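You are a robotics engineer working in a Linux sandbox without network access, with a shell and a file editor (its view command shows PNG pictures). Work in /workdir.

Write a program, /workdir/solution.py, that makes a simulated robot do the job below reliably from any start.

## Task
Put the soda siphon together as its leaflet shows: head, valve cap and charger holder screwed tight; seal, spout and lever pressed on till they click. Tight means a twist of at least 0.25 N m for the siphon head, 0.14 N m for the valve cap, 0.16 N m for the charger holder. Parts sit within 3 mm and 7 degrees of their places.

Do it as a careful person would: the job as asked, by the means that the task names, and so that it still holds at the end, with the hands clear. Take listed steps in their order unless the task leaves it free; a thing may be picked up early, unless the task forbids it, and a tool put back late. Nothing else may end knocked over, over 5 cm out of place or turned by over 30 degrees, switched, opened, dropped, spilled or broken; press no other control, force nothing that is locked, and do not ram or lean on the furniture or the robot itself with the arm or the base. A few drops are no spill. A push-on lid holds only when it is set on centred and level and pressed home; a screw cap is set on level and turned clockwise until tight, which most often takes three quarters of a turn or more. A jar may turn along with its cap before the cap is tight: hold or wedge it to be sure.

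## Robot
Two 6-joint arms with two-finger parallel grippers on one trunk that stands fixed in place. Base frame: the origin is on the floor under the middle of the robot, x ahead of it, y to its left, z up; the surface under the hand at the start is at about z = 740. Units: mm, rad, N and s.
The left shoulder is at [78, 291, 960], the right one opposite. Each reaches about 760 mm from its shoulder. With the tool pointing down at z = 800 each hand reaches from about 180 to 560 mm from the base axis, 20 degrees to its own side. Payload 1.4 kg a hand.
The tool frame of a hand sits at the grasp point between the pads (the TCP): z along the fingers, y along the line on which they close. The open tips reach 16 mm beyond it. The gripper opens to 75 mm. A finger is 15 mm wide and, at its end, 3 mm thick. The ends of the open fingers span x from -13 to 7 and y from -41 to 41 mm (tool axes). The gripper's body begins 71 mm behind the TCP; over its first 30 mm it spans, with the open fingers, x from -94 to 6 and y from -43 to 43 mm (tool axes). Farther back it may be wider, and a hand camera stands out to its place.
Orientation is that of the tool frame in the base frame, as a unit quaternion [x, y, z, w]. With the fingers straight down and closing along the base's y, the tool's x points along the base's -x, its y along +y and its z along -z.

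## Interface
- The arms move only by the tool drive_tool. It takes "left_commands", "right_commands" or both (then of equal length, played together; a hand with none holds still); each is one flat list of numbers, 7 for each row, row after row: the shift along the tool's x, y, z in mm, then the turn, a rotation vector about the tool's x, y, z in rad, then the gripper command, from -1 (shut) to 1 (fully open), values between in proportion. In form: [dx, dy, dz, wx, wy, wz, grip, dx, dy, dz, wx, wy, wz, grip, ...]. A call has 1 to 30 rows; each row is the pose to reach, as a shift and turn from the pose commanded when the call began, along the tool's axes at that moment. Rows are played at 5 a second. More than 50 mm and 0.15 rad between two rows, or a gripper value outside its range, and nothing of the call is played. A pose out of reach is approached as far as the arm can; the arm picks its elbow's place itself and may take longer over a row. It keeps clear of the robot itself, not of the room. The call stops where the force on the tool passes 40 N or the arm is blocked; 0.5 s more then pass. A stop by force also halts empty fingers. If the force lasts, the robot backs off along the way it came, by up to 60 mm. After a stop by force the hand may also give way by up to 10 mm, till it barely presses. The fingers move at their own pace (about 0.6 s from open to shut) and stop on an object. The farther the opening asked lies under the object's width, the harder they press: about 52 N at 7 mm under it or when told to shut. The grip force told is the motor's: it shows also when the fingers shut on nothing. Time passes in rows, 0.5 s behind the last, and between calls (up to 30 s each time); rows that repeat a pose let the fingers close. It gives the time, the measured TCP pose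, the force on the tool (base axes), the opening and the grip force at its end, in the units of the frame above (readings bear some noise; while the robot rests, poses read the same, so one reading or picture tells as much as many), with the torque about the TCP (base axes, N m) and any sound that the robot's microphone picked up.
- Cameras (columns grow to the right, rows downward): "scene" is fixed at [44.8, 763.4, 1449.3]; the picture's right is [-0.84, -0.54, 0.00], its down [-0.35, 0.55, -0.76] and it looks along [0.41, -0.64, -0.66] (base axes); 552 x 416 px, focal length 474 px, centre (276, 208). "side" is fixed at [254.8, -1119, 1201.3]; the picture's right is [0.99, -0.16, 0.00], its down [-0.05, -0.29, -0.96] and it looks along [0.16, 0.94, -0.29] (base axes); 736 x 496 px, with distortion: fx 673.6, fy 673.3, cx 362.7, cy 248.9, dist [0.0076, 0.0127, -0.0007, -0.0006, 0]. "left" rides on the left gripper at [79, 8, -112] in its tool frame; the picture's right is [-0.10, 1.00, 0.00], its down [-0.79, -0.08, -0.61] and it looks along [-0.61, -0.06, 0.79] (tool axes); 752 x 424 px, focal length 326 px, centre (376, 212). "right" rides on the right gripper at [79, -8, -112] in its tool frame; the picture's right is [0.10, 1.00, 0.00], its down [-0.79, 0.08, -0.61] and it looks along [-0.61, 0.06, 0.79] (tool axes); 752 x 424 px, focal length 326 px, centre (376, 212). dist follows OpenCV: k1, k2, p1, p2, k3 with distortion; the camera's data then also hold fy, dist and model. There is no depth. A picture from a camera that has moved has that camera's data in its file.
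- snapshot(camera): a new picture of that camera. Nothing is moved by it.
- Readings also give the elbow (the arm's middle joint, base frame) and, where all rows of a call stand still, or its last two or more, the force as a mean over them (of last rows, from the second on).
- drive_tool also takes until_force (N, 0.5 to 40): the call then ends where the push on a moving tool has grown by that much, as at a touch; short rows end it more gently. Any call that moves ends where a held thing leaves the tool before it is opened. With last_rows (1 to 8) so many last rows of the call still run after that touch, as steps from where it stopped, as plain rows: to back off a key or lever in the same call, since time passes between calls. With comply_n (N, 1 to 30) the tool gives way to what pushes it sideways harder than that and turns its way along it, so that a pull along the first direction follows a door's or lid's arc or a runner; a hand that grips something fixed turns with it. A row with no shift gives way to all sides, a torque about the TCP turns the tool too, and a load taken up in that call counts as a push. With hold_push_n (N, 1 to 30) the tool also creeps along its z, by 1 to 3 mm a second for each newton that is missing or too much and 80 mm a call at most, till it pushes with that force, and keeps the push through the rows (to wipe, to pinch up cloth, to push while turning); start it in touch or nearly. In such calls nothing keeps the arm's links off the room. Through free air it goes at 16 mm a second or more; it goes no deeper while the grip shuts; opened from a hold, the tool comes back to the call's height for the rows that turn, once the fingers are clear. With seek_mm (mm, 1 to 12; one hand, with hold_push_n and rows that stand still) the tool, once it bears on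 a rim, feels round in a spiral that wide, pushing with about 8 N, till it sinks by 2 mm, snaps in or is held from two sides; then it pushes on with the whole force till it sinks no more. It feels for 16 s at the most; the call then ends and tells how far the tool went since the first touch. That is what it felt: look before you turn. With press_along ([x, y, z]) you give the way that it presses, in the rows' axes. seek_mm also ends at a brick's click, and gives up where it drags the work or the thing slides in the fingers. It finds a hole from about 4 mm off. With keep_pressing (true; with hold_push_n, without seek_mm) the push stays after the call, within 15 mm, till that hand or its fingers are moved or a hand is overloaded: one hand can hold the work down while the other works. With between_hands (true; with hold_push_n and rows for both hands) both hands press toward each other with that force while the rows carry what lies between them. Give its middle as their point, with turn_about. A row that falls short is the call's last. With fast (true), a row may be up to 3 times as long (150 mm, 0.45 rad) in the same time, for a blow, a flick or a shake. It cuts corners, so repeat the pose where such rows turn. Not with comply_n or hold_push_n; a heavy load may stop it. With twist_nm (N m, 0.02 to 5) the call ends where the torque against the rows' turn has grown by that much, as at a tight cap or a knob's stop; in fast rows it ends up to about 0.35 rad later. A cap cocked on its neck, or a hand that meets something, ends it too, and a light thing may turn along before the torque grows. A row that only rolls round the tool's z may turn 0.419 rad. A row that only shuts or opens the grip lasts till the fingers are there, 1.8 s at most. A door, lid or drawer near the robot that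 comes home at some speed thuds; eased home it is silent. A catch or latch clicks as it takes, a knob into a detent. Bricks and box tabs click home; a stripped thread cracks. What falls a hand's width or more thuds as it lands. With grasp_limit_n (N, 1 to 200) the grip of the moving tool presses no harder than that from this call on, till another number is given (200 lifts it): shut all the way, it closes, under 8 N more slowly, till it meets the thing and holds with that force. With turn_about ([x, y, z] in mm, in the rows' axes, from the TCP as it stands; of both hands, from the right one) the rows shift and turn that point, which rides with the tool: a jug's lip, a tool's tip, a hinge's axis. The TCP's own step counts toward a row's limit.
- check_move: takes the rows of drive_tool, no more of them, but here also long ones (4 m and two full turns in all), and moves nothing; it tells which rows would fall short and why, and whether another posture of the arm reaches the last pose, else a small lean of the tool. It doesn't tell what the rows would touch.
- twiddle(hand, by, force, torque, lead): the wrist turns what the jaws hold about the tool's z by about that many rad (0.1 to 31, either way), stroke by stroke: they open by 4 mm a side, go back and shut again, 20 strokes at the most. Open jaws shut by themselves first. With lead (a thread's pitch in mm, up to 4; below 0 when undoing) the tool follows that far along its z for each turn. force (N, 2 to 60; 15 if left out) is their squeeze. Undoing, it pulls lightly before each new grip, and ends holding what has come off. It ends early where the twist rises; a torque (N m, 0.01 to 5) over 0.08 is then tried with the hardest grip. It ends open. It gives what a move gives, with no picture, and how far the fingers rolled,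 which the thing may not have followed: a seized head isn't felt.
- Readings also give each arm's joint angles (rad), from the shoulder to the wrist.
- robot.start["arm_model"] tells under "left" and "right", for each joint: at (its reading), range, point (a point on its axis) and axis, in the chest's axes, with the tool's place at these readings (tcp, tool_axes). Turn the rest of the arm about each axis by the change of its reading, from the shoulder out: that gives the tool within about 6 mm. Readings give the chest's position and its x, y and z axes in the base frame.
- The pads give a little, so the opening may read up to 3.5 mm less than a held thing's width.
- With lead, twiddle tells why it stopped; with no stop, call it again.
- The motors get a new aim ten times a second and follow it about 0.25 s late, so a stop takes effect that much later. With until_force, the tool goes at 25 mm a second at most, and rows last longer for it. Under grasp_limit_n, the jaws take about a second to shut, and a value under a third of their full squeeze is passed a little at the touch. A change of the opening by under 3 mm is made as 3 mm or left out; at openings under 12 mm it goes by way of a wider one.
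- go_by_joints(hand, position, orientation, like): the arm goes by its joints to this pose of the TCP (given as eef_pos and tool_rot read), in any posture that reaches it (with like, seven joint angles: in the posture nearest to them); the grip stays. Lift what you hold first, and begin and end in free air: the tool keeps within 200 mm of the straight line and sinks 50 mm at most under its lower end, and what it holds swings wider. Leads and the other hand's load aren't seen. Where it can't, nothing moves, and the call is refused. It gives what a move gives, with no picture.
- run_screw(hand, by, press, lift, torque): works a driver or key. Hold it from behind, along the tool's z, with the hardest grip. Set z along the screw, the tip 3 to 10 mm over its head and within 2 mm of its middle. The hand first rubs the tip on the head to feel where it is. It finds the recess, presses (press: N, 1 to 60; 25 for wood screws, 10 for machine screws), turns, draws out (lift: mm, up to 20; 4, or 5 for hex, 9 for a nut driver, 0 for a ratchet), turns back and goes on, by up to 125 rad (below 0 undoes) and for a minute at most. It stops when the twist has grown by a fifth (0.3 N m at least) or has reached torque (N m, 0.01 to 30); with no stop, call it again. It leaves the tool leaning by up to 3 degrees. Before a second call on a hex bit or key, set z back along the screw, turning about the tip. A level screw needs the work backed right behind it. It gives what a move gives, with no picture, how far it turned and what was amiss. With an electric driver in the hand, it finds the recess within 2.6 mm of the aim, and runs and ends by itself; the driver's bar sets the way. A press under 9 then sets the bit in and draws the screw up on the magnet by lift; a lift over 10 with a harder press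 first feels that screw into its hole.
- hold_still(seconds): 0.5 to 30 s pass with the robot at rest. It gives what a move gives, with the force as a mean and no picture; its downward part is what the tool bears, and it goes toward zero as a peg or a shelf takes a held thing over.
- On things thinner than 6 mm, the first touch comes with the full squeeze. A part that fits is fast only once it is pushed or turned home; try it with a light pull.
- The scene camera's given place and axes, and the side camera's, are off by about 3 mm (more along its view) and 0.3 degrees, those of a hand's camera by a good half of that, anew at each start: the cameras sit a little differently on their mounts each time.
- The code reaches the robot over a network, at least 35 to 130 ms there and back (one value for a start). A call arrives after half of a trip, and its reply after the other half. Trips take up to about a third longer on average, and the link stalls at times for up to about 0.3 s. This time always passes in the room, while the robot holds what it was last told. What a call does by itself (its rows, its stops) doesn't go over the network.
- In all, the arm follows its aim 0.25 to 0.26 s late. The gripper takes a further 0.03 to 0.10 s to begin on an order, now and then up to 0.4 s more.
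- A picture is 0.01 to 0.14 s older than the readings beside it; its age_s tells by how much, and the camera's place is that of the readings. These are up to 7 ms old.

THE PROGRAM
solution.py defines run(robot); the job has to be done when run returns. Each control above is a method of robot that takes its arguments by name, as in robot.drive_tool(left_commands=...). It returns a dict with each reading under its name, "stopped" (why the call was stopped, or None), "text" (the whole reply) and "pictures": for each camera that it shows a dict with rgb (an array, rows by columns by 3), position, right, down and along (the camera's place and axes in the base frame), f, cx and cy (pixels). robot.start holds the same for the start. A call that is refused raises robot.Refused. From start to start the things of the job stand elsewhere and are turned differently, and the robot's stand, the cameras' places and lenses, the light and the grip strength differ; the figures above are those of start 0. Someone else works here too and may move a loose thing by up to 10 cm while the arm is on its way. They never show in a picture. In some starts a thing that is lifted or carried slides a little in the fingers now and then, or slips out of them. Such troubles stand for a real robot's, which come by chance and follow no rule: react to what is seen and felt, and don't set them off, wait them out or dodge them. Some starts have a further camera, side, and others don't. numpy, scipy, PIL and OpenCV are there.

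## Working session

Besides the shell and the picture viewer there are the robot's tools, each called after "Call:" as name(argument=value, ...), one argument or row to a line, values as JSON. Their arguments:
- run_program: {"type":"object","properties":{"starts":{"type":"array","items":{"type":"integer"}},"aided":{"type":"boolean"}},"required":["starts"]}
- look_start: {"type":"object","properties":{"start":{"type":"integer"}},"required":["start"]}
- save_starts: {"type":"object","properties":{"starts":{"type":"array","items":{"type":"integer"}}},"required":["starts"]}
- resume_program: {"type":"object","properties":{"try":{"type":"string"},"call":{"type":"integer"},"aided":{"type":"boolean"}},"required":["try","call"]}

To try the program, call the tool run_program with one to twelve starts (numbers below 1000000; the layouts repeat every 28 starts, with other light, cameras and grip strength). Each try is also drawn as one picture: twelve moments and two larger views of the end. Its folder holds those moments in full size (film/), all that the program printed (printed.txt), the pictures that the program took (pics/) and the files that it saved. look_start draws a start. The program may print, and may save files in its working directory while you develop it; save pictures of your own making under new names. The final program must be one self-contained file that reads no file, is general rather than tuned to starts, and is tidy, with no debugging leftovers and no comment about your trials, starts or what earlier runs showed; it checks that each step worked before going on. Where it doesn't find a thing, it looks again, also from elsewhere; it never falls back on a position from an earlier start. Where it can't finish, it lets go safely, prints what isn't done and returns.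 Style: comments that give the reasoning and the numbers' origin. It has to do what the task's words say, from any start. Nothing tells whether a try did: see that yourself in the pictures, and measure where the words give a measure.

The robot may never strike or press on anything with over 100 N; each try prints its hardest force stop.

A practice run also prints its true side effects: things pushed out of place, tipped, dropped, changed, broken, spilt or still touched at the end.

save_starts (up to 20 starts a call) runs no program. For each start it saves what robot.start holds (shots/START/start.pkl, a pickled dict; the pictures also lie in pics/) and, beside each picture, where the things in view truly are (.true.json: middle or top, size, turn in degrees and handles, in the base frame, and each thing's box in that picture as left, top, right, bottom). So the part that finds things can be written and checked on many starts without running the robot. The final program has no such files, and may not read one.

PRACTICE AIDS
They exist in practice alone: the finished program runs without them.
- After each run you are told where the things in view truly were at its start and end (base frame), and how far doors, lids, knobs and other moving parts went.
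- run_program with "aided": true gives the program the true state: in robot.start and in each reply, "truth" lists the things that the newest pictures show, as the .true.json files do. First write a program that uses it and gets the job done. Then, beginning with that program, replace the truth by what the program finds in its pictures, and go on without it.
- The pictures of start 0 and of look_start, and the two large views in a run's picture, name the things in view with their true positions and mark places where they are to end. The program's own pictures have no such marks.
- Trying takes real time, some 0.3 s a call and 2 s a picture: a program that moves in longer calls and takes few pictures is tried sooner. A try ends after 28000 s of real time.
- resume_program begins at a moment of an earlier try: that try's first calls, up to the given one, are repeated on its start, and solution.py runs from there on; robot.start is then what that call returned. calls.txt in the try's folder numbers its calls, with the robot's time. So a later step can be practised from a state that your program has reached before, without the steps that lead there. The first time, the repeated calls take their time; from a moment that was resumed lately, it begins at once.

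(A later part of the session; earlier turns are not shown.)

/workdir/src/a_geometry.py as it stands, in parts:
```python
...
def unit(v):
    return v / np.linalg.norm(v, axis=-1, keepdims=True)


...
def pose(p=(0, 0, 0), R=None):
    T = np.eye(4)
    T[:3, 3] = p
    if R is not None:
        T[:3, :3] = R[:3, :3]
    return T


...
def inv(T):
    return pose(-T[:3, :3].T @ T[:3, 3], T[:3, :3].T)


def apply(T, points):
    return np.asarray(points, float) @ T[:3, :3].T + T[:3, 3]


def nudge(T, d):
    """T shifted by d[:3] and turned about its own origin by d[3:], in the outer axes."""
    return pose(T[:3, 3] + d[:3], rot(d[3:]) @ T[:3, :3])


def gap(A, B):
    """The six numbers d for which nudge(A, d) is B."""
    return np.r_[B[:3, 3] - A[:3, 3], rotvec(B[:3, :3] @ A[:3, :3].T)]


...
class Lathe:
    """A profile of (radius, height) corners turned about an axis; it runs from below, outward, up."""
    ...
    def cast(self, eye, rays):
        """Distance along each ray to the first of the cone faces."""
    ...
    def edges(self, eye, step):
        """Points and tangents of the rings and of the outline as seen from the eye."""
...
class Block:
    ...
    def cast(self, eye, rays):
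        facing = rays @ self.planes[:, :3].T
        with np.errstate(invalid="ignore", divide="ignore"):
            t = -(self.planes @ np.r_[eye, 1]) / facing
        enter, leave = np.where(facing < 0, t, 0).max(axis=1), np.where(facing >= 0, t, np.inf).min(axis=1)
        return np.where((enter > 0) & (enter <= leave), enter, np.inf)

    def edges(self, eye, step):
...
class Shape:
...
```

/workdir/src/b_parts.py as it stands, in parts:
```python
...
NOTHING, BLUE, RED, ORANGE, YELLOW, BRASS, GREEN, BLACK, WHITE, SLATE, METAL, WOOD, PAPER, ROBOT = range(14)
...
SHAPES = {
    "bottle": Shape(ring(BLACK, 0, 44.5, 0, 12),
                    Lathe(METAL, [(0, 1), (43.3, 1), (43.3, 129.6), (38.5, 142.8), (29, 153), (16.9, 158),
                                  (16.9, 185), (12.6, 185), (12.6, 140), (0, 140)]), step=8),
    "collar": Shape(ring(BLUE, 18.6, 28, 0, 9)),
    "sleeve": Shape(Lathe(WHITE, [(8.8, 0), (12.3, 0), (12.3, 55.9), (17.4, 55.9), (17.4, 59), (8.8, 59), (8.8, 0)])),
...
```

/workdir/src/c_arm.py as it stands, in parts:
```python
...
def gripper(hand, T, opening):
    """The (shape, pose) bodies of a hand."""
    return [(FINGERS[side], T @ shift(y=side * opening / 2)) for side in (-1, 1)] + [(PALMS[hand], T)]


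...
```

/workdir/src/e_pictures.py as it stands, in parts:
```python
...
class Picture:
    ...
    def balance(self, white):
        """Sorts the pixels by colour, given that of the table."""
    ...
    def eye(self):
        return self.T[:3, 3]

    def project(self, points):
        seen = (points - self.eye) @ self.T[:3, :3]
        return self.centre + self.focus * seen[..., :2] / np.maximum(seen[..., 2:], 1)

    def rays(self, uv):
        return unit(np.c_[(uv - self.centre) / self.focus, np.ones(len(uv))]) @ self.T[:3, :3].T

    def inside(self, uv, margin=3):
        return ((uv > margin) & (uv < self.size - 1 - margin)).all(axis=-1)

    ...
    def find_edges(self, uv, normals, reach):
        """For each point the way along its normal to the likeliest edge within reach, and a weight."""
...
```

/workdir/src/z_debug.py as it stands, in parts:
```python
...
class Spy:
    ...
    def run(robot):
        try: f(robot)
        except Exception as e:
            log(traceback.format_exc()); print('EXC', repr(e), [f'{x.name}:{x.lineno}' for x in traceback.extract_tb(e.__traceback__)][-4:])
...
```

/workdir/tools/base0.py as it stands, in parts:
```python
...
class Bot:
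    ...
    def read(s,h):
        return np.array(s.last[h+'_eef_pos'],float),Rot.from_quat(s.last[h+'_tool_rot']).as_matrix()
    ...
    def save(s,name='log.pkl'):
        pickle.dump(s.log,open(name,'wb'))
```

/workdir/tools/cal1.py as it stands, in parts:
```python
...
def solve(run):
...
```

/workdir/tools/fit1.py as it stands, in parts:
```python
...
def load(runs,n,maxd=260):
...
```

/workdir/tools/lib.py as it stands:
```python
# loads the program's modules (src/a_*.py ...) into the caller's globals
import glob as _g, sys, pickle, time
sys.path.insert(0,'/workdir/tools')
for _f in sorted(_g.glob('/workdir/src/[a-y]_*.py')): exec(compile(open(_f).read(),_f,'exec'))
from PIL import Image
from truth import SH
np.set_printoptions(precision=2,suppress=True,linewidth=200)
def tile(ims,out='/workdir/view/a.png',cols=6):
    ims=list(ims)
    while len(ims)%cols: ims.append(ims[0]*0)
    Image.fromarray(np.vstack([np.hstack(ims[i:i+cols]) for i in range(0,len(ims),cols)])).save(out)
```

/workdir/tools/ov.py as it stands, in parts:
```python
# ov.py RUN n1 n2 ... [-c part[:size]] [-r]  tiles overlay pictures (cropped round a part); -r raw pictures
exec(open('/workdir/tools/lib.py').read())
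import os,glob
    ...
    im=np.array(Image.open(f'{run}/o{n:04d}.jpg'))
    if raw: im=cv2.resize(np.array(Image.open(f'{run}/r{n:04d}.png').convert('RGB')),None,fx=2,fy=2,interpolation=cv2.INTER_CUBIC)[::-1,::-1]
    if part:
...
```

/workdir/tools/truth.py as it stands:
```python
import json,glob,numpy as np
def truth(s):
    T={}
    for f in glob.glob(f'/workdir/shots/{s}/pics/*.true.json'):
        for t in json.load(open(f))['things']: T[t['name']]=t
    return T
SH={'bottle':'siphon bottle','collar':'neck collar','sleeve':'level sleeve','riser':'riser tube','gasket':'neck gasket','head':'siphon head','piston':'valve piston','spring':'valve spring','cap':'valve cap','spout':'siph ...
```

View /workdir/view/a.png

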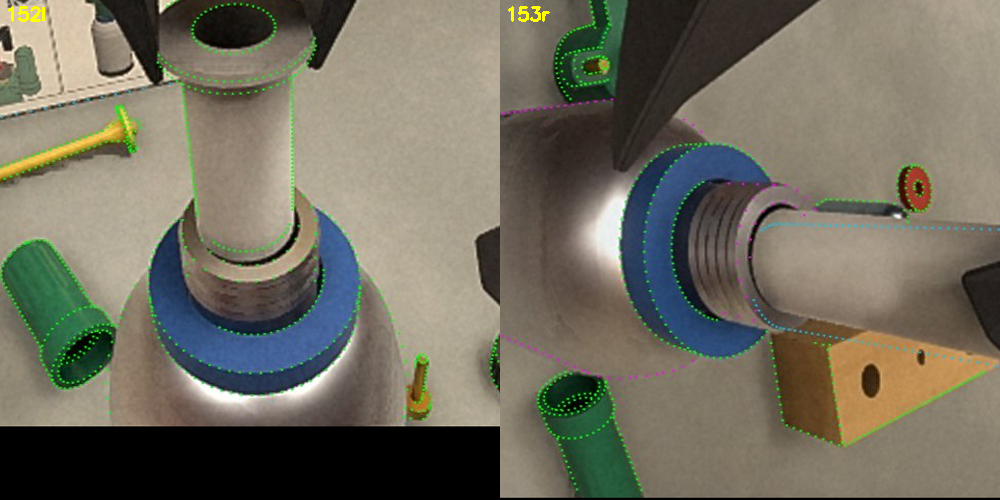

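```bash
cd /workdir && export OPENBLAS_NUM_THREADS=1 && grep look runs/015_start2813/log.txt | cut -c1-220 | head -40; cat tools/fit1.py | head -70
```

```text
  #31 look r seen riser holder bottle 
  #33 look r seen riser bottle 
  #47 look r seen head gasket block riser bottle sleeve charger 
  #52 look l seen collar block riser holder 
  #54 look l seen collar block riser holder 
  #58 look l seen collar block riser holder  | collar rel [ 124.23  151.82 -135.28    0.35   -0.07] sd [3.33 1.47 0.3  0.21 0.22 1.96]
  #63 look l seen collar riser bottle seal lever spout  | collar rel [ 3.02 -0.81 44.62  0.02 -0.08] sd [0.29 0.15 0.36 0.19 0.23 2.22]
  #64 look r seen collar bottle seal cap lever piston spring  | collar rel [ 2.79 -0.05 45.48  0.21 -0.49] sd [0.14 0.14 0.13 0.17 0.14 2.21]
  #69 look l seen collar riser holder bottle seal lever spout  | collar rel [ 1.86  0.06 30.1  -1.15  0.24] sd [0.15 0.1  0.17 0.13 0.13 2.2 ]
  #70 look r seen collar bottle seal cap lever piston spring  | collar rel [ 1.93  0.04 30.18 -1.05  0.31] sd [0.1  0.1  0.11 0.11 0.11 1.96]
  #119 look l seen collar riser holder bottle seal lever spout  | collar rel [-0.44 -1.31  1.38 -0.16  0.06] sd [0.12 0.08 0.12 0.1  0.1  1.95]
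  #120 look r seen collar bottle seal cap lever piston spring  | collar rel [-0.46 -1.17  1.4  -0.2   0.1 ] sd [0.07 0.08 0.09 0.1  0.09 1.94]
  #123 look l seen collar riser holder bottle seal lever spout spring 
  #124 look r seen collar bottle seal cap lever piston spring 
  #130 look l seen head gasket block riser holder lever sleeve charger spout 
  #132 look l seen head gasket block riser holder lever sleeve charger spout 
  #138 look l seen head gasket block riser holder lever sleeve charger spout  | sleeve rel [ -29.17  291.34 -105.71    0.41    0.64] sd [6.4  0.81 0.34 0.14 0.14 6.  ]
  #145 look l seen collar block riser holder bottle cap piston sleeve  | sleeve rel [-4.9  -1.01 69.11  0.96 -0.24] sd [0.25 0.32 0.39 0.14 0.13 6.07]
  #146 look r seen head collar gasket block holder bottle cap lever piston sleeve spout spring  | sleeve rel [-4.93 -1.06 69.14  0.62 -0.17] sd [0.12 0.16 0.11 0.08 0.08 3.63]
  #149 look l seen collar block riser holder bottle cap piston sleeve  | sleeve rel [-0.05  0.25 57.73  0.17  0.01] sd [0.11 0.12 0.17 0.07 0.07 3.58]
  #150 look r seen head collar gasket block holder cap lever piston sleeve spout spring | MISSED bottle | sleeve rel [-0.02  0.21 57.66  0.17  0.04] sd [0.09 0.09 0.1  0.06 0.06 3.57]
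exec(open('/workdir/tools/fit0.py').read())
FIX=dict(collar=['ro'],gasket=['ro'],seal=['ro'],cap=['h','t','rb'],piston=['H'],spring=['h'],sleeve=['H'],charger=['H'],riser=['H'],holder=['H','hi'],bottle=['H'],head=['H'],lever=['H'],spout=['r'])
def inits(n,t):
    c=pose(t['centre']); R=turn('z',t['yaw']); H=t['size'][2]
    if n=='head': return [c@turn('z',t['yaw']+a)@shift(-18,-5,-31+z) for a in(-3,0,3) for z in(-5,0,5)]
    if n=='lever': return [c@turn('z',t['yaw']+a)@turn('x',b)@shift(-35,0,-22) for a in(0,180) for b in(90,-90)]
    if n=='spout': return [c@turn('z',t['yaw']+a)@turn('x',b)@shift(-21.5,0,-18.5) for a in(0,180) for b in(90,-90)]
    return [c@turn('z',a)@turn('x',t['tilt'])@shift(0,0,-H/2) for a in (range(0,360,5) if t['tilt']>5 else [0])]
def load(runs,n,maxd=260):
    out=[]
    for run in runs:
        L=pickle.load(open(f'/workdir/runs/{run}/log.pkl','rb')); TT={t['name']:t for _,_,r in L for t in r['truth']}
        for tag,h,r in L:
            if SH[n] not in TT: continue
            v=View(r['pictures'][h]); t=TT[SH[n]]; q=(np.array(t['centre'])-v.T[:3,3])@v.T[:3,:3]
            if q[2]<30: continue
            u=v.project(np.array(t['centre'],float)); rad=max(t['size'])/2*v.f/q[2]*(.3 if n in('riser','bottle','head','charger','lever','holder') else 1)
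            lim=165 if (abs(u[0]-376)<260) else 260
            if np.linalg.norm(q)<maxd and rad*.5<u[1]<lim-rad*.6 and rad<u[0]<752-rad: out.append((v,t,run))
    return out
def fit(n,runs,maxd=260,nmax=12,skip=()):
    fn=globals()[n]; par={k:p.default for k,p in inspect.signature(fn).parameters.items()}; free=[k for k in par if k not in FIX[n]]
    obs=[o for i,o in enumerate(load(runs,n,maxd)) if i not in skip][:nmax]; sh=fn(); Ts=[]; T0=[]
    for v,t,run in obs:
        best=None
        for T in inits(n,t):
            P,uv,nn,ok=outline(v,sh,T,1.5); 
            if ok.sum()<5: continue
            o=search(v,uv[ok][::2],nn[ok][::2],45 if n=='head' else 26); off,w=seek(v,uv[ok]+o,nn[ok],2); sc=w.mean()
            c=apply(T,sh.middle); d=np.linalg.norm(c-v.T[:3,3]); T2=pose(v.T[:3,3]+v.rays(v.project(c)[None]+o)[0]*d-c)@T
            if best is None or sc>best[0]: best=(sc,T2)
        Ts.append(best[1]); T0.append(best[1]); print(n,(apply(inv(pose(t['centre'])@turn('z',t['yaw'])),best[1][:3,3])).round(0),end=';') if n=='head' else 0
    p0=np.array([par[k] for k in free],float); p=p0.copy(); m=len(p); sp=sh.middle
    for it,K in enumerate([6,6,6,5,5,4,4,4,3,3,3,2,2,2,1.5,1.5,1.5]):
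        sh=fn(**dict(zip(free,p))); sh2=[fn(**dict(zip(free,p+np.eye(m)[j]*1e-3))) for j in range(m)]
        A=np.zeros((m+6*len(obs),)*2); b=np.zeros(len(A)); res=[]
        A[:m,:m]+=np.eye(m)/(0.05 if it<2 else 1.5)**2; b[:m]+=(p0-p)/(0.05 if it<2 else 1.5)**2
        for i,(v,t,_) in enumerate(obs):
            T=Ts[i]; P,uv,nn,ok=outline(v,sh,T,1.5); off,w=seek(v,uv[ok],nn[ok],K); J=np.zeros((ok.sum(),len(A)))
            for j in range(m):
                P2,_=sh2[j].edges(T,v.T[:3,3],1.5)
                if len(P2)==len(P): J[:,j]=((v.project(apply(T,P2[ok]))-uv[ok])*nn[ok]).sum(1)/1e-3
            C=T@pose(sp)
            for j in range(6): J[:,m+6*i+j]=((v.project(apply(nudge(C,np.eye(6)[j]*1e-4)@pose(-sp),P[ok]))-uv[ok])*nn[ok]).sum(1)/1e-4
            w=w/(1+(off/(K/4))**2)**2
            A+=J.T@(J*w[:,None]); b+=J.T@(w*off); s=slice(m+6*i,m+6*i+6); pw=1/np.array([3,3,3,.02,.02,.02])**2
            A[s,s]+=np.diag(pw); b[s]+=pw*gap(C,T0[i]@pose(sp)); res.append(np.sqrt((w*off**2).sum()/w.sum()))
        d=np.linalg.solve(A,b); p+=d[:m]
        Ts=[nudge(T@pose(sp),d[m+6*i:m+6*i+6])@pose(-sp) for i,T in enumerate(Ts)]
    sd=np.sqrt(np.diag(np.linalg.inv(A))[:m])
    print(n,len(obs),' '.join(f'{k}={x:.1f}'+('?' if s>.7 else '') for k,x,s in zip(free,p,sd)),'rms',np.array(res).mean().round(2))
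    sh=fn(**dict(zip(free,p))); ims=[]
    for (v,t,_),T in zip(obs,Ts):
        P,uv,nn,ok=outline(v,sh,T,2.); ims.append(draw(v,[(uv[ok],(255,0,255))],SZ))
    return ims
SZ=250
if __name__=='__main__':
    ims=[]
    for n in sys.argv[2:]:
        r=fit(n,['005_start0','007_start13'],maxd=330 if n in('bottle','riser') else 215); ims+=r[:int(sys.argv[1])]
    tile(ims,'/workdir/view/a.png',6)
```

```bash
cd /workdir && export OPENBLAS_NUM_THREADS=1 && python tools/ov.py 015_start2813 33 47 64 149 150 120 -c bottle:70
```

```text
(no output)
```

View /workdir/view/a.png

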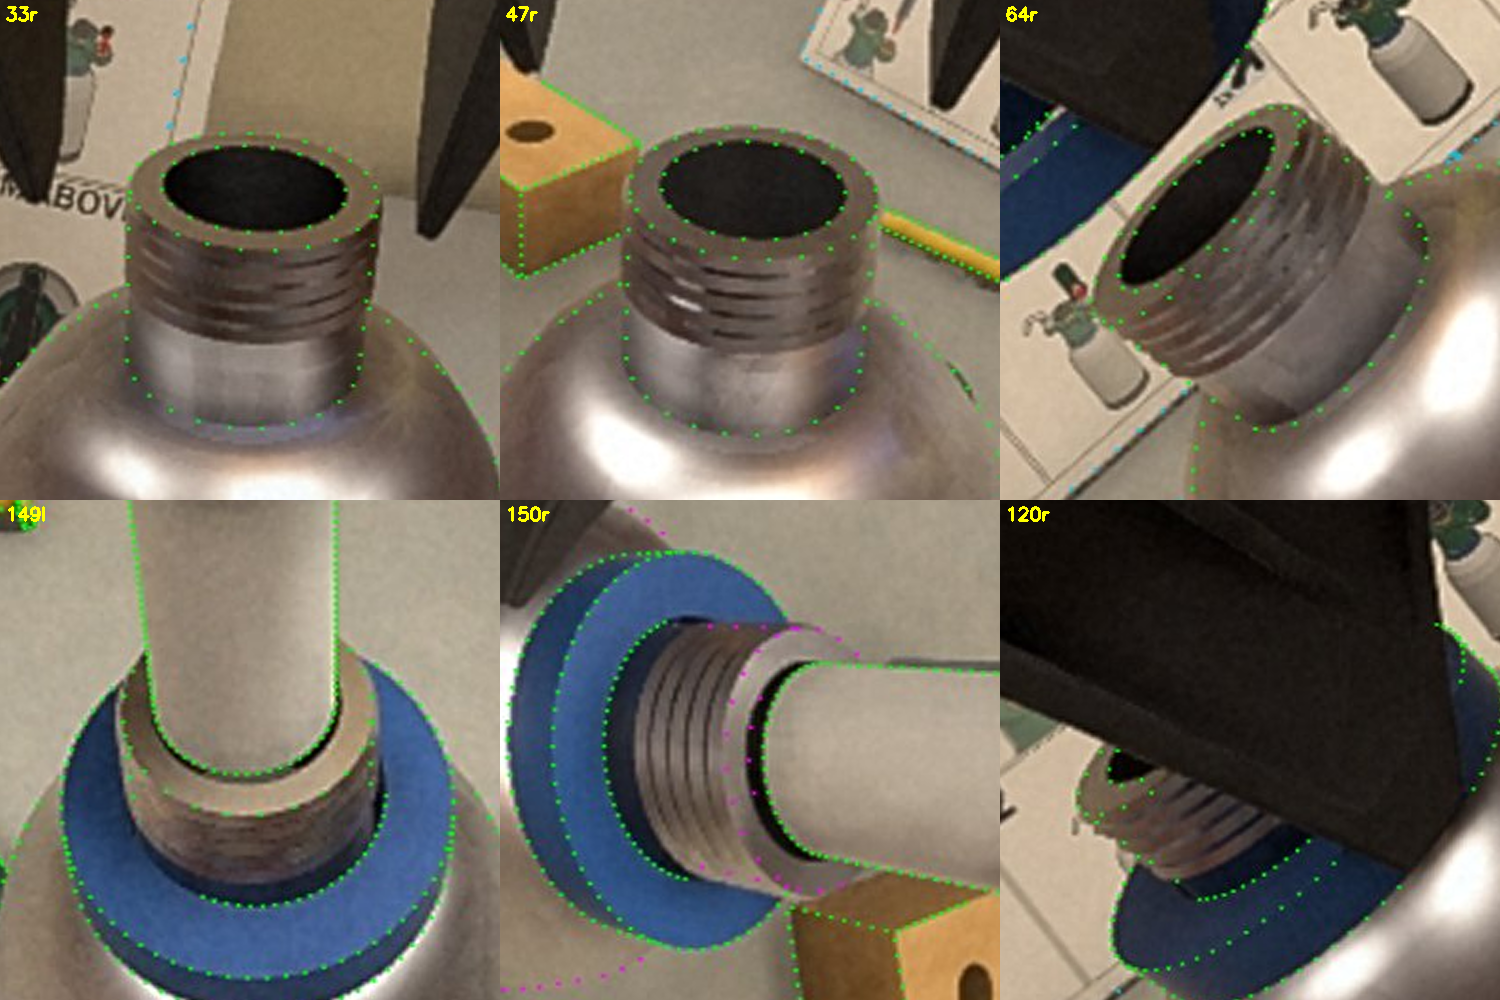

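```bash
cd /workdir && grep -A0 -E "^peck" runs/015_start2813/log.txt | cut -c1-120; echo; grep -E "^peck" runs/015_start2800/log.txt | cut -c1-120; sed -n '/#150 look/,+8p' runs/015_start2813/log.txt | cut -c1-200; cat tools/fit0.py | sed -n 1,56p | cut -c1-260
```

```text
peck collar 0 [-0.69 -0.08 25.4  -1.58  0.32] 27.7
--
peck collar 1 [-0.61  0.63 27.73 -1.86 -1.25] 27.7
--
peck collar 2 [-0.67 -1.8  26.8  -1.51 -1.52] 27.7
--
peck collar 3 [-0.3  -1.32 26.67 -1.18 -0.91] 27.7
--
peck collar 4 [ 0.2  -0.11 28.07 -1.78 -1.  ] 27.7
--
peck collar 5 [-0.69 -1.87 24.65 -1.47 -1.53] 27.7
--
peck sleeve 0 [ 0.94  0.2  54.92 -0.15  0.31] 55.9
--
peck sleeve 1 [-0.84  0.16 54.92 -0.18  0.15] 55.9
--
peck sleeve 2 [-0.09 -0.12 54.51 -0.21  0.02] 55.9
--
peck sleeve 3 [-0.29  0.58 54.85 -0.41  0.29] 55.9
--
peck sleeve 4 [-1.52  0.52 54.73 -0.44  0.15] 55.9
--
peck sleeve 5 [ 0.66  0.52 54.83 -0.34  0.03] 55.9
--
peck sleeve 6 [-1.2   1.32 54.91 -0.36  0.01] 55.9
--
peck sleeve 7 [-1.19 -0.03 54.61 -0.37 -0.01] 55.9
--
peck sleeve 8 [-0.78  0.9  54.61 -0.37  0.01] 55.9
--
peck sleeve 9 [-2.76  1.77 54.81 -0.38 -0.01] 55.9
--
peck sleeve 10 [-0.74  0.31 54.61 -0.4  -0.11] 55.9
--
peck sleeve 11 [ 0.25  1.92 55.24 -0.49  0.03] 55.9

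peck collar 0 [-0.82  0.63 26.97 -0.25  0.15] 27.7
peck collar 1 [-0.93  0.46 26.42 -0.03  0.1 ] 27.7
peck collar 2 [ 0.13 -0.18 23.66 -0.15  0.12] 27.7
peck sleeve 0 [ 0.28  0.03 53.94 -0.55  0.52] 55.9
peck sleeve 1 [ 0.35  0.07 52.97 -0.66  0.67] 55.9
  #150 look r seen head collar gasket block holder cap lever piston sleeve spout spring | MISSED bottle | sleeve rel [-0.02  0.21 57.66  0.17  0.04] sd [0.09 0.09 0.1  0.06 0.06 3.57]
CHECKPOINT sleeve_gate 150
  #151 299.1 drive l n6 [ 1.85 -0.02  5.71  0.    0.    0.   -1.  ]  -> [338.3, 85.4, 987.2] F [1.3, -2.9, 8.0] M [0.09, 0.02, 0.03] w 31.9 26.1 
peck sleeve 0 [ 0.94  0.2  54.92 -0.15  0.31] 55.9
  #152 300.6 drive l n4 [-1.89  0.01 -5.69  0.    0.    0.   -1.  ]  -> [339.5, 84.6, 990.2] F [-3.0, 1.9, -2.0] M [-0.03, -0.03, 0.01] w 31.9 26.6 
  #153 301.6 drive l n2 [ 1.74 -0.08 -0.4   0.    0.    0.   -1.  ]  -> [338.5, 84.4, 989.8] F [1.2, -0.6, 0.5] M [-0.03, 0.02, 0.01] w 31.9 26.8 
  #154 302.6 drive l n2 [ 0.68  0.2  -0.34  0.    0.    0.   -1.  ]  -> [337.6, 85.7, 989.3] F [3.4, -2.5, 1.3] M [-0.05, -0.02, -0.02] w 31.9 26.0 
  #155 303.6 drive l n2 [-0.15 -0.36 -0.32  0.    0.    0.   -1.  ]  -> [337.6, 85.7, 989.3] F [3.1, -1.9, 1.5] M [-0.03, 0.03, 0.01] w 31.9 26.0 
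  #156 304.5 drive l n2 [-0.15 -0.36 -0.32  0.    0.    0.   -1.  ]  -> [337.6, 84.9, 990.5] F [-0.9, 0.8, -2.3] M [0.0, -0.03, -0.04] w 31.9 26.2 
exec(open('/workdir/tools/pshapes.py').read())
import pickle,inspect,sys
from PIL import Image
from truth import SH
np.set_printoptions(precision=2,suppress=True,linewidth=200)
class View:
    def __init__(s,c):
        s.rgb=c['rgb']; s.T=pose(c['position'],np.c_[c['right'],c['down'],c['along']])
        u,_,vt=np.linalg.svd(s.T[:3,:3]); s.T[:3,:3]=u@vt
        s.f=c['f']; s.c=np.array([c['cx']-.5,c['cy']-.5]); s.im=cv2.GaussianBlur(c['rgb'].astype(np.float32),(0,0),0.6)
    def project(s,P):
        q=(P-s.T[:3,3])@s.T[:3,:3]; return s.c+s.f*q[...,:2]/q[...,2:]
    def rays(s,uv): return unit(np.c_[(uv-s.c)/s.f,np.ones(len(uv))])@s.T[:3,:3].T
def outline(v,shape,T,step=None,others=()):
    eye=v.T[:3,3]
    P,t=shape.edges(T,eye,step); W=apply(T,P); uv=v.project(W); d=v.project(W+0.1*t@T[:3,:3].T)-uv
    n=unit(np.c_[-d[:,1],d[:,0]]+1e-12)
    dep,_=cast([(shape,T),*others],eye,unit(W-eye))
    ok=(dep>np.linalg.norm(W-eye,axis=1)-0.3)&(uv>3).all(1)&(uv<np.array(v.rgb.shape[1::-1])-4).all(1)
    return P,uv,n,ok
def seek(v,uv,n,K):
    s=np.arange(-K-1,K+1.01,0.5); t=np.c_[-n[:,1],n[:,0]]
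    pr=0
    for k in (-1,0,1):
        q=(uv[:,None]+k*t[:,None]+s[:,None]*n[:,None]).astype(np.float32); pr=pr+cv2.remap(v.im,q[...,0],q[...,1],cv2.INTER_LINEAR)/3
    g=pr[:,2:]-pr[:,:-2]; g=np.sqrt((g.mean(2)**2)+4*g.var(2)); s=s[1:-1]
    lum=pr.mean((1,2))[:,None]+30
    pk=(g[:,1:-1]>=g[:,2:])&(g[:,1:-1]>g[:,:-2])
    sc=np.where(pk,np.sqrt(g[:,1:-1]/lum)*np.exp(-.5*(s[1:-1]/(K*.7))**2),0); i=sc.argmax(1)+1; r=np.arange(len(i))
    a,b,c=g[r,i-1],g[r,i],g[r,i+1]
    off=s[i]+0.25*(a-c)/np.minimum(a-2*b+c,-1e-6)
    w=np.clip((b/lum[:,0]-0.015)/0.06,0,1)*(sc.max(1)>0)
    return np.where(w>0,off,0),w
def search(v,uv,n,R):
    gx=cv2.Sobel(v.im,cv2.CV_32F,1,0)/8; gy=cv2.Sobel(v.im,cv2.CV_32F,0,1)/8; lum=cv2.blur(v.im.mean(2),(7,7))+30
    gx=np.pad(gx/lum[...,None],((R,R),(R,R),(0,0)));gy=np.pad(gy/lum[...,None],((R,R),(R,R),(0,0)))
    acc=0
    for (u,w),m in zip(np.round(uv).astype(int),n):
        g=gx[w:w+2*R+1,u:u+2*R+1]*m[0]+gy[w:w+2*R+1,u:u+2*R+1]*m[1]; g=np.sqrt(g.mean(2)**2+4*g.var(2)); acc=acc+g/(g+.04)
    acc=cv2.GaussianBlur(acc,(0,0),1.)
    j,i=np.unravel_index(acc.argmax(),acc.shape); return np.array([i-R,j-R])
def draw(v,items,size=300,box=None):
    uv=np.vstack([u for u,_ in items]); c=(uv.min(0)+uv.max(0))/2; k=size/((uv.max(0)-uv.min(0)).max()+14)
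    M=np.array([[-k,0,size/2+k*c[0]],[0,-k,size/2+k*c[1]]]); im=cv2.warpAffine(v.rgb,M,(size,size),flags=cv2.INTER_CUBIC); im=(255*(im/255.)**.7).astype(np.uint8)
    for u,col in items:
        for p in u@M[:,:2].T+M[:,2]: cv2.circle(im,(int(p[0]*16),int(p[1]*16)),12,col,-1,cv2.LINE_AA,4)
    return im
def tile(ims,out,cols=6):
    ims=list(ims)
    while len(ims)%cols: ims.append(ims[0]*0)
    Image.fromarray(np.vstack([np.hstack(ims[i:i+cols]) for i in range(0,len(ims),cols)])).save(out)
def true_pose(n,t):
    c=np.array(t['centre'],float); R=turn('z',t['yaw'])
    if n=='head': return pose(c)@R@shift(-10,-11,-31)
    if t['tilt']<5: return pose(c)@R@shift(0,0,-t['size'][2]/2)
    return None
```

```bash
cd /workdir && export OPENBLAS_NUM_THREADS=1 && grep look runs/015_start2805/log.txt | cut -c1-200 | head -12; grep look runs/015_start2806/log.txt | cut -c1-200 | head; python - <<'E'
import subprocess
from PIL import Image
import numpy as np
ims=[]
for a in (['015_start2805','-5','-4','-1','-c','bottle:90'],['015_start2806','-1','-c','bottle:200'],):
    subprocess.run(['python','tools/ov.py']+a); ims.append(np.array(Image.open('view/a.png')))
Image.fromarray(np.hstack(ims)).save('view/a.png')
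E
```

```text
  #32 look r seen gasket riser bottle sleeve charger 
  #34 look r seen gasket riser bottle sleeve charger 
  #49 look r seen gasket block riser bottle sleeve 
  #56 look l seen collar bottle seal cap lever 
  #58 look l seen collar holder bottle seal cap lever spring 
  #65 look l seen collar holder bottle seal cap lever spout  | collar rel [ -85.2  -183.38 -137.56    0.85   -0.05] sd [3.59 0.76 0.32 0.22 0.23 1.41]
  #71 look l seen head collar gasket block holder cap piston sleeve spout spring | MISSED seal | collar rel [-0.33 -1.08 45.26 -0.01 -0.21] sd [1.09 1.09 0.34 0.2  0.25 1.74]
  #72 look r seen collar block riser bottle sleeve | MISSED seal | collar rel [-0.19 -2.39 44.89 -0.14 -0.08] sd [0.16 0.4  0.16 0.11 0.09 1.74]
  #74 look l seen head collar gasket block holder piston sleeve spring | MISSED seal | collar rel [-0.25  0.38 31.22  0.23 -0.14] sd [0.19 0.39 0.19 0.11 0.09 1.74]
  #75 look r seen collar block riser bottle sleeve | MISSED seal | collar rel [-0.26  0.09 31.03  0.15 -0.15] sd [0.11 0.31 0.14 0.09 0.07 1.74]
  #32 look l seen  
```

View /workdir/view/a.png

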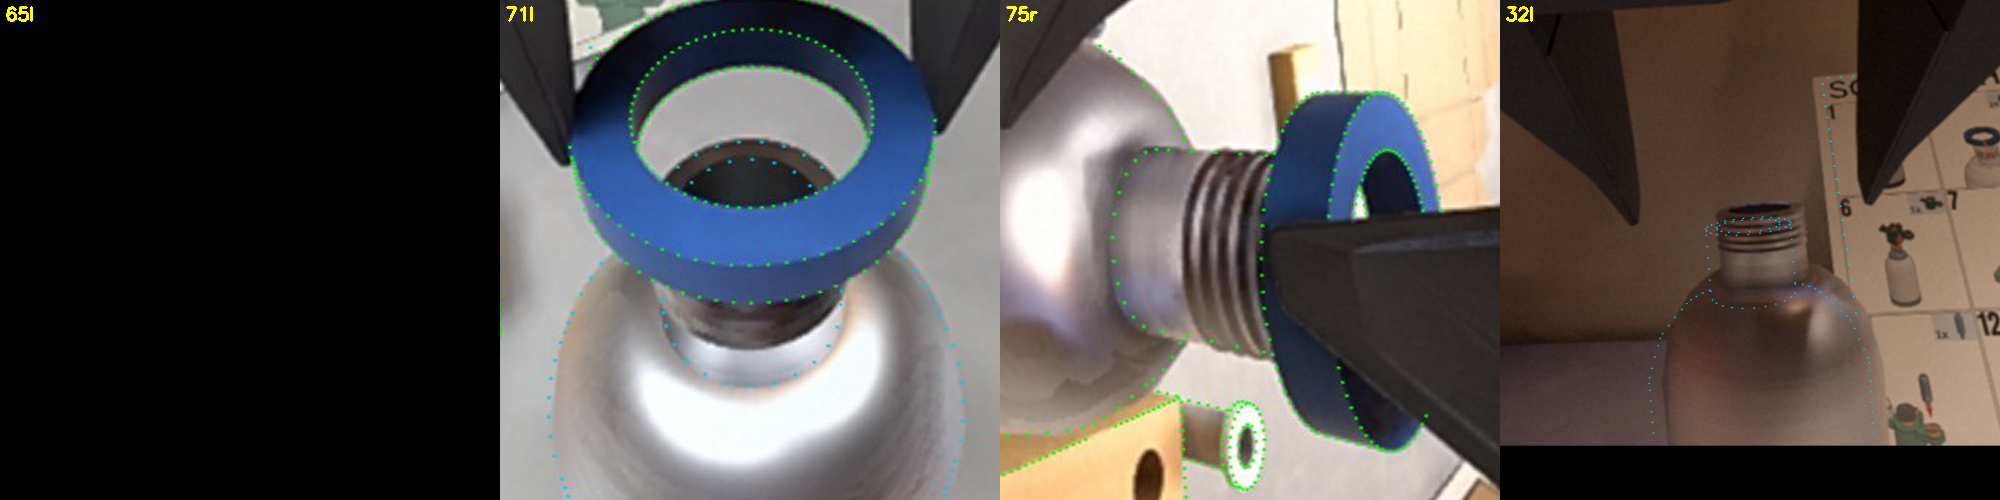

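```bash
cd /workdir && export OPENBLAS_NUM_THREADS=1
cat > tools/refit.py <<'E'
# refit(name, fn, runs): fits the keyword parameters of fn (-> Shape) to saved close views
exec(open('/workdir/tools/lib.py').read())
import glob,inspect,os
def views(runs,name,spot,maxd,ok=lambda P,n,run:True):
    out=[]
    for run in [r for p in runs for r in sorted(glob.glob(f'/workdir/runs/{p}*'))]:
        for f in sorted(glob.glob(run+'/o*.pkl')):
            hand,T,P,G,seen=pickle.load(open(f,'rb'))[:5]; n=int(f[-8:-4]); raw=f'{run}/r{n:04d}.png'
            if name not in P or not os.path.exists(raw) or not seen.get(name) or not ok(P,n,run): continue
            p=apply(inv(T),apply(P[name],spot)); 
            if p[2]<50 or np.linalg.norm(p)>maxd or abs(p[0]/p[2])>1 or abs(p[1]/p[2])>.55: continue
            pic=Picture(dict(rgb=np.array(Image.open(raw).convert('RGB')),f=326.2,cx=376,cy=212),T); pic.balance((200,200,200))
            others=[(SHAPES[m],P[m]) for m in P if m!=name and m in SHAPES]+[b for h in G for b in gripper(h,*G[h])]
            out.append((pic,P[name],others,f'{run[-8:]}:{n}'))
    return out
def pts(pic,sh,T,others):
    P,t=sh.edges(T,pic.eye,1.2); W=apply(T,P); uv=pic.project(W); d=pic.project(W+.1*t@T[:3,:3].T)-uv; nn=unit(d[:,::-1]*(-1,1)+1e-12)
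    far=np.linalg.norm(W-pic.eye,axis=1); ok=pic.inside(uv)&(sh.cast(T,pic.eye,pic.rays(uv))[0]>far-.3)
    for k in(-4,0,4): ok&=cast(others,pic.eye,pic.rays(uv+k*nn))[0]>far-1.5
    return P,uv,nn,ok
def refit(fn,obs,spot,size,show=6,sp=(1,1,1,.01,.01,.01),prior=1.5):
    par={k:p.default for k,p in inspect.signature(fn).parameters.items()}; free=list(par); p0=np.array(list(par.values()),float); p=p0.copy(); m=len(p)
    Ts=[T for _,T,_,_ in obs]; S=pose(spot)
    for it,K in enumerate([4,4,3,3,2.5,2,2,1.5,1.5,1.5]):
        sh=fn(*p); sh2=[fn(*(p+np.eye(m)[j]*1e-3)) for j in range(m)]
        A=np.zeros((m+6*len(obs),)*2); b=np.zeros(len(A)); res=[]; w0=1/(.05 if it<1 else prior)**2
        A[:m,:m]+=np.eye(m)*w0; b[:m]+=(p0-p)*w0
        for i,(pic,T0,others,_) in enumerate(obs):
            T=Ts[i]; P,uv,nn,ok=pts(pic,sh,T,others); s=slice(m+6*i,m+6*i+6); pw=1/np.array(sp)**2; A[s,s]+=np.diag(pw); b[s]+=pw*gap(T@S,T0@S)
            if ok.sum()<5: continue
            off,w=pic.find_edges(uv[ok],nn[ok],K); J=np.zeros((ok.sum(),len(A)))
            for j in range(m):
                P2,_=sh2[j].edges(T,pic.eye,1.2)
                if len(P2)==len(P): J[:,j]=((pic.project(apply(T,P2[ok]))-uv[ok])*nn[ok]).sum(1)/1e-3
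            for j in range(6): J[:,m+6*i+j]=((pic.project(apply(nudge(T@S,np.eye(6)[j]*1e-4)@inv(S),P[ok]))-uv[ok])*nn[ok]).sum(1)/1e-4
            w=w/(1+(off/(K/3))**2)**2; A+=J.T@(J*w[:,None]); b+=J.T@(w*off); res.append(np.sqrt((w*off**2).sum()/(w.sum()+1e-9)))
        d=np.linalg.solve(A,b); p+=d[:m]; Ts=[nudge(T@S,d[m+6*i:m+6*i+6])@inv(S) for i,T in enumerate(Ts)]
    sd=np.sqrt(np.diag(np.linalg.inv(A))[:m]); print(len(obs),'views',' '.join(f'{k}={x:.2f}'+('?' if s>.4 else '') for k,x,s in zip(free,p,sd)),'rms',np.mean(res).round(2))
    sh=fn(*p); ims=[]
    for i in np.linspace(0,len(obs)-1,show).astype(int):
        pic,_,others,tag=obs[i]; T=Ts[i]; P,uv,nn,ok=pts(pic,sh,T,others); c=pic.project(apply(T,spot)); k=330/size*apply(inv(pic.T),apply(T,spot))[2]/326
        M=np.array([[-k,0,165+k*c[0]],[0,-k,165+k*c[1]]]); im=cv2.warpAffine(pic.rgb,M,(330,330),flags=cv2.INTER_CUBIC); im=(255*(im/255.)**.7).astype(np.uint8)
        for q in uv[ok]@M[:,:2].T+M[:,2]: cv2.circle(im,(int(q[0]*16),int(q[1]*16)),10,(255,0,255),-1,cv2.LINE_AA,4)
        cv2.putText(im,tag,(3,14),0,.45,(255,255,0),1); ims.append(im)
    return ims
E
cat > /tmp/r1.py <<'E'
exec(open('/workdir/tools/refit.py').read())
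def neck(rb=12.6,ro=17,zt=171.5,rn=16,zn=158.3):
    return Shape(Lathe(METAL,[(rn+6,zn-2),(rn,zn),(rn,zt),(ro,zt),(ro,185),(rb,185),(rb,150),(0,150)][0:]+[],),step=8) if 0 else Shape(Lathe(METAL,[(0,zn),(rn,zn),(rn,zt),(ro,zt),(ro,185),(rb,185),(rb,zn+.1),(0,zn+.1)]),step=8)
obs=views(['015'],'bottle',(0,0,178),260); ims=refit(neck,obs,(0,0,175),60,4)
def body(r=43.3,z0=128,r1=41.5,z1=137,r2=37,z2=145.5,r3=29,z3=153,z4=158):
    return Shape(Lathe(METAL,[(0,30),(r,30),(r,z0),(r1,z1),(r2,z2),(r3,z3),(16,z4),(0,z4)],creases=False),Lathe(METAL,[(0,158.3),(16,158.3),(16,171.5),(17,171.5),(17,185),(12.7,185),(12.7,159),(0,159)]),step=8)
obs=views(['015'],'bottle',(0,0,150),300); ims+=refit(body,obs,(0,0,150),120,4)
tile(ims,cols=4)
E
rm -f view/a.png; python /tmp/r1.py
```

```text
0 views rb=12.60? ro=17.00? zt=171.50? rn=16.00? zn=158.30? rms nan
numpy/_core/fromnumeric.py:3860: RuntimeWarning: Mean of empty slice.
  return _methods._mean(a, axis=axis, dtype=dtype,
numpy/_core/_methods.py:144: RuntimeWarning: invalid value encountered in scalar divide
  ret = ret.dtype.type(ret / rcount)
Traceback (most recent call last):
  File "/tmp/r1.py", line 4, in <module>
    obs=views(['015'],'bottle',(0,0,178),260); ims=refit(neck,obs,(0,0,175),60,4)
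                                                   ~~~~~^^^^^^^^^^^^^^^^^^^^^^^^^
  File "<string>", line 41, in refit
IndexError: list index out of range
```

View /workdir/view/a.png

```text
The path /workdir/view/a.png does not exist. Please provide a valid path.
```

```bash
cd /workdir && export OPENBLAS_NUM_THREADS=1 && ls runs/015_start2813 | head -20 | tr '\n' ' '; ls runs/015_start2813/pics | head -5;  ls runs/015_start2813/pics | wc -l; ls runs/015_start2813/r*.png | wc -l; head -c 600 runs/015_start2813/pics/$(ls runs/015_start2813/pics | grep json | tail -1); du -sh runs; df -h /workdir | tail -1
```

```text
calls.txt cp_begin.pkl cp_collar.pkl cp_collar_gate.pkl cp_sleeve.pkl cp_sleeve_gate.pkl film film.png log.txt o0031.jpg o0031.pkl o0033.jpg o0033.pkl o0047.jpg o0047.pkl o0052.jpg o0052.pkl o0054.jpg o0054.pkl o0058.jpg 000_left.json
000_left.png
000_right.json
000_right.png
000_scene.json
70
0
{"position": [307.8, -69.6, 1032.9], "right": [-0.1279, -0.8845, -0.4488], "down": [-0.9832, 0.0536, 0.1746], "along": [-0.1304, 0.4635, -0.8764], "f": 326.2, "cx": 376.0, "cy": 212.0, "age_s": 0.112}707M	runs
/dev/vda        252G  2.4G   79G   3% /ls: cannot access 'runs/015_start2813/r*.png': No such file or directory
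```

```bash
cd /workdir && export OPENBLAS_NUM_THREADS=1 && python - <<'E'
import glob,os,shutil
for run in glob.glob('runs/015_*')+glob.glob('runs/014_*'):
    p=[f for f in sorted(glob.glob(run+'/pics/*.png')) if '/000_' not in f]; o=sorted(glob.glob(run+'/o*.pkl')); print(run,len(p),len(o))
    if len(p)==len(o)+10:
        for a,b in zip(p[10:],o): shutil.copy(a,b.replace('/o0','/r0').replace('.pkl','.png'))
E
sed -i "s/\['015'\]/['014','015']/g" /tmp/r1.py; rm -f view/a.png; python /tmp/r1.py
```

```text
runs/015_start2806 11 1
runs/015_start2805 20 10
runs/015_start2813 31 21
runs/015_start2800 32 22
runs/014_start2800 22 12
runs/014_start2801 13 3
41 views rb=12.75 ro=17.19 zt=170.99 rn=17.32 zn=157.96 rms 0.24
41 views r=43.67 z0=122.47 r1=39.76 z1=140.14 r2=36.44? z2=145.30? r3=31.46 z3=152.61 z4=157.92 rms 0.2
```

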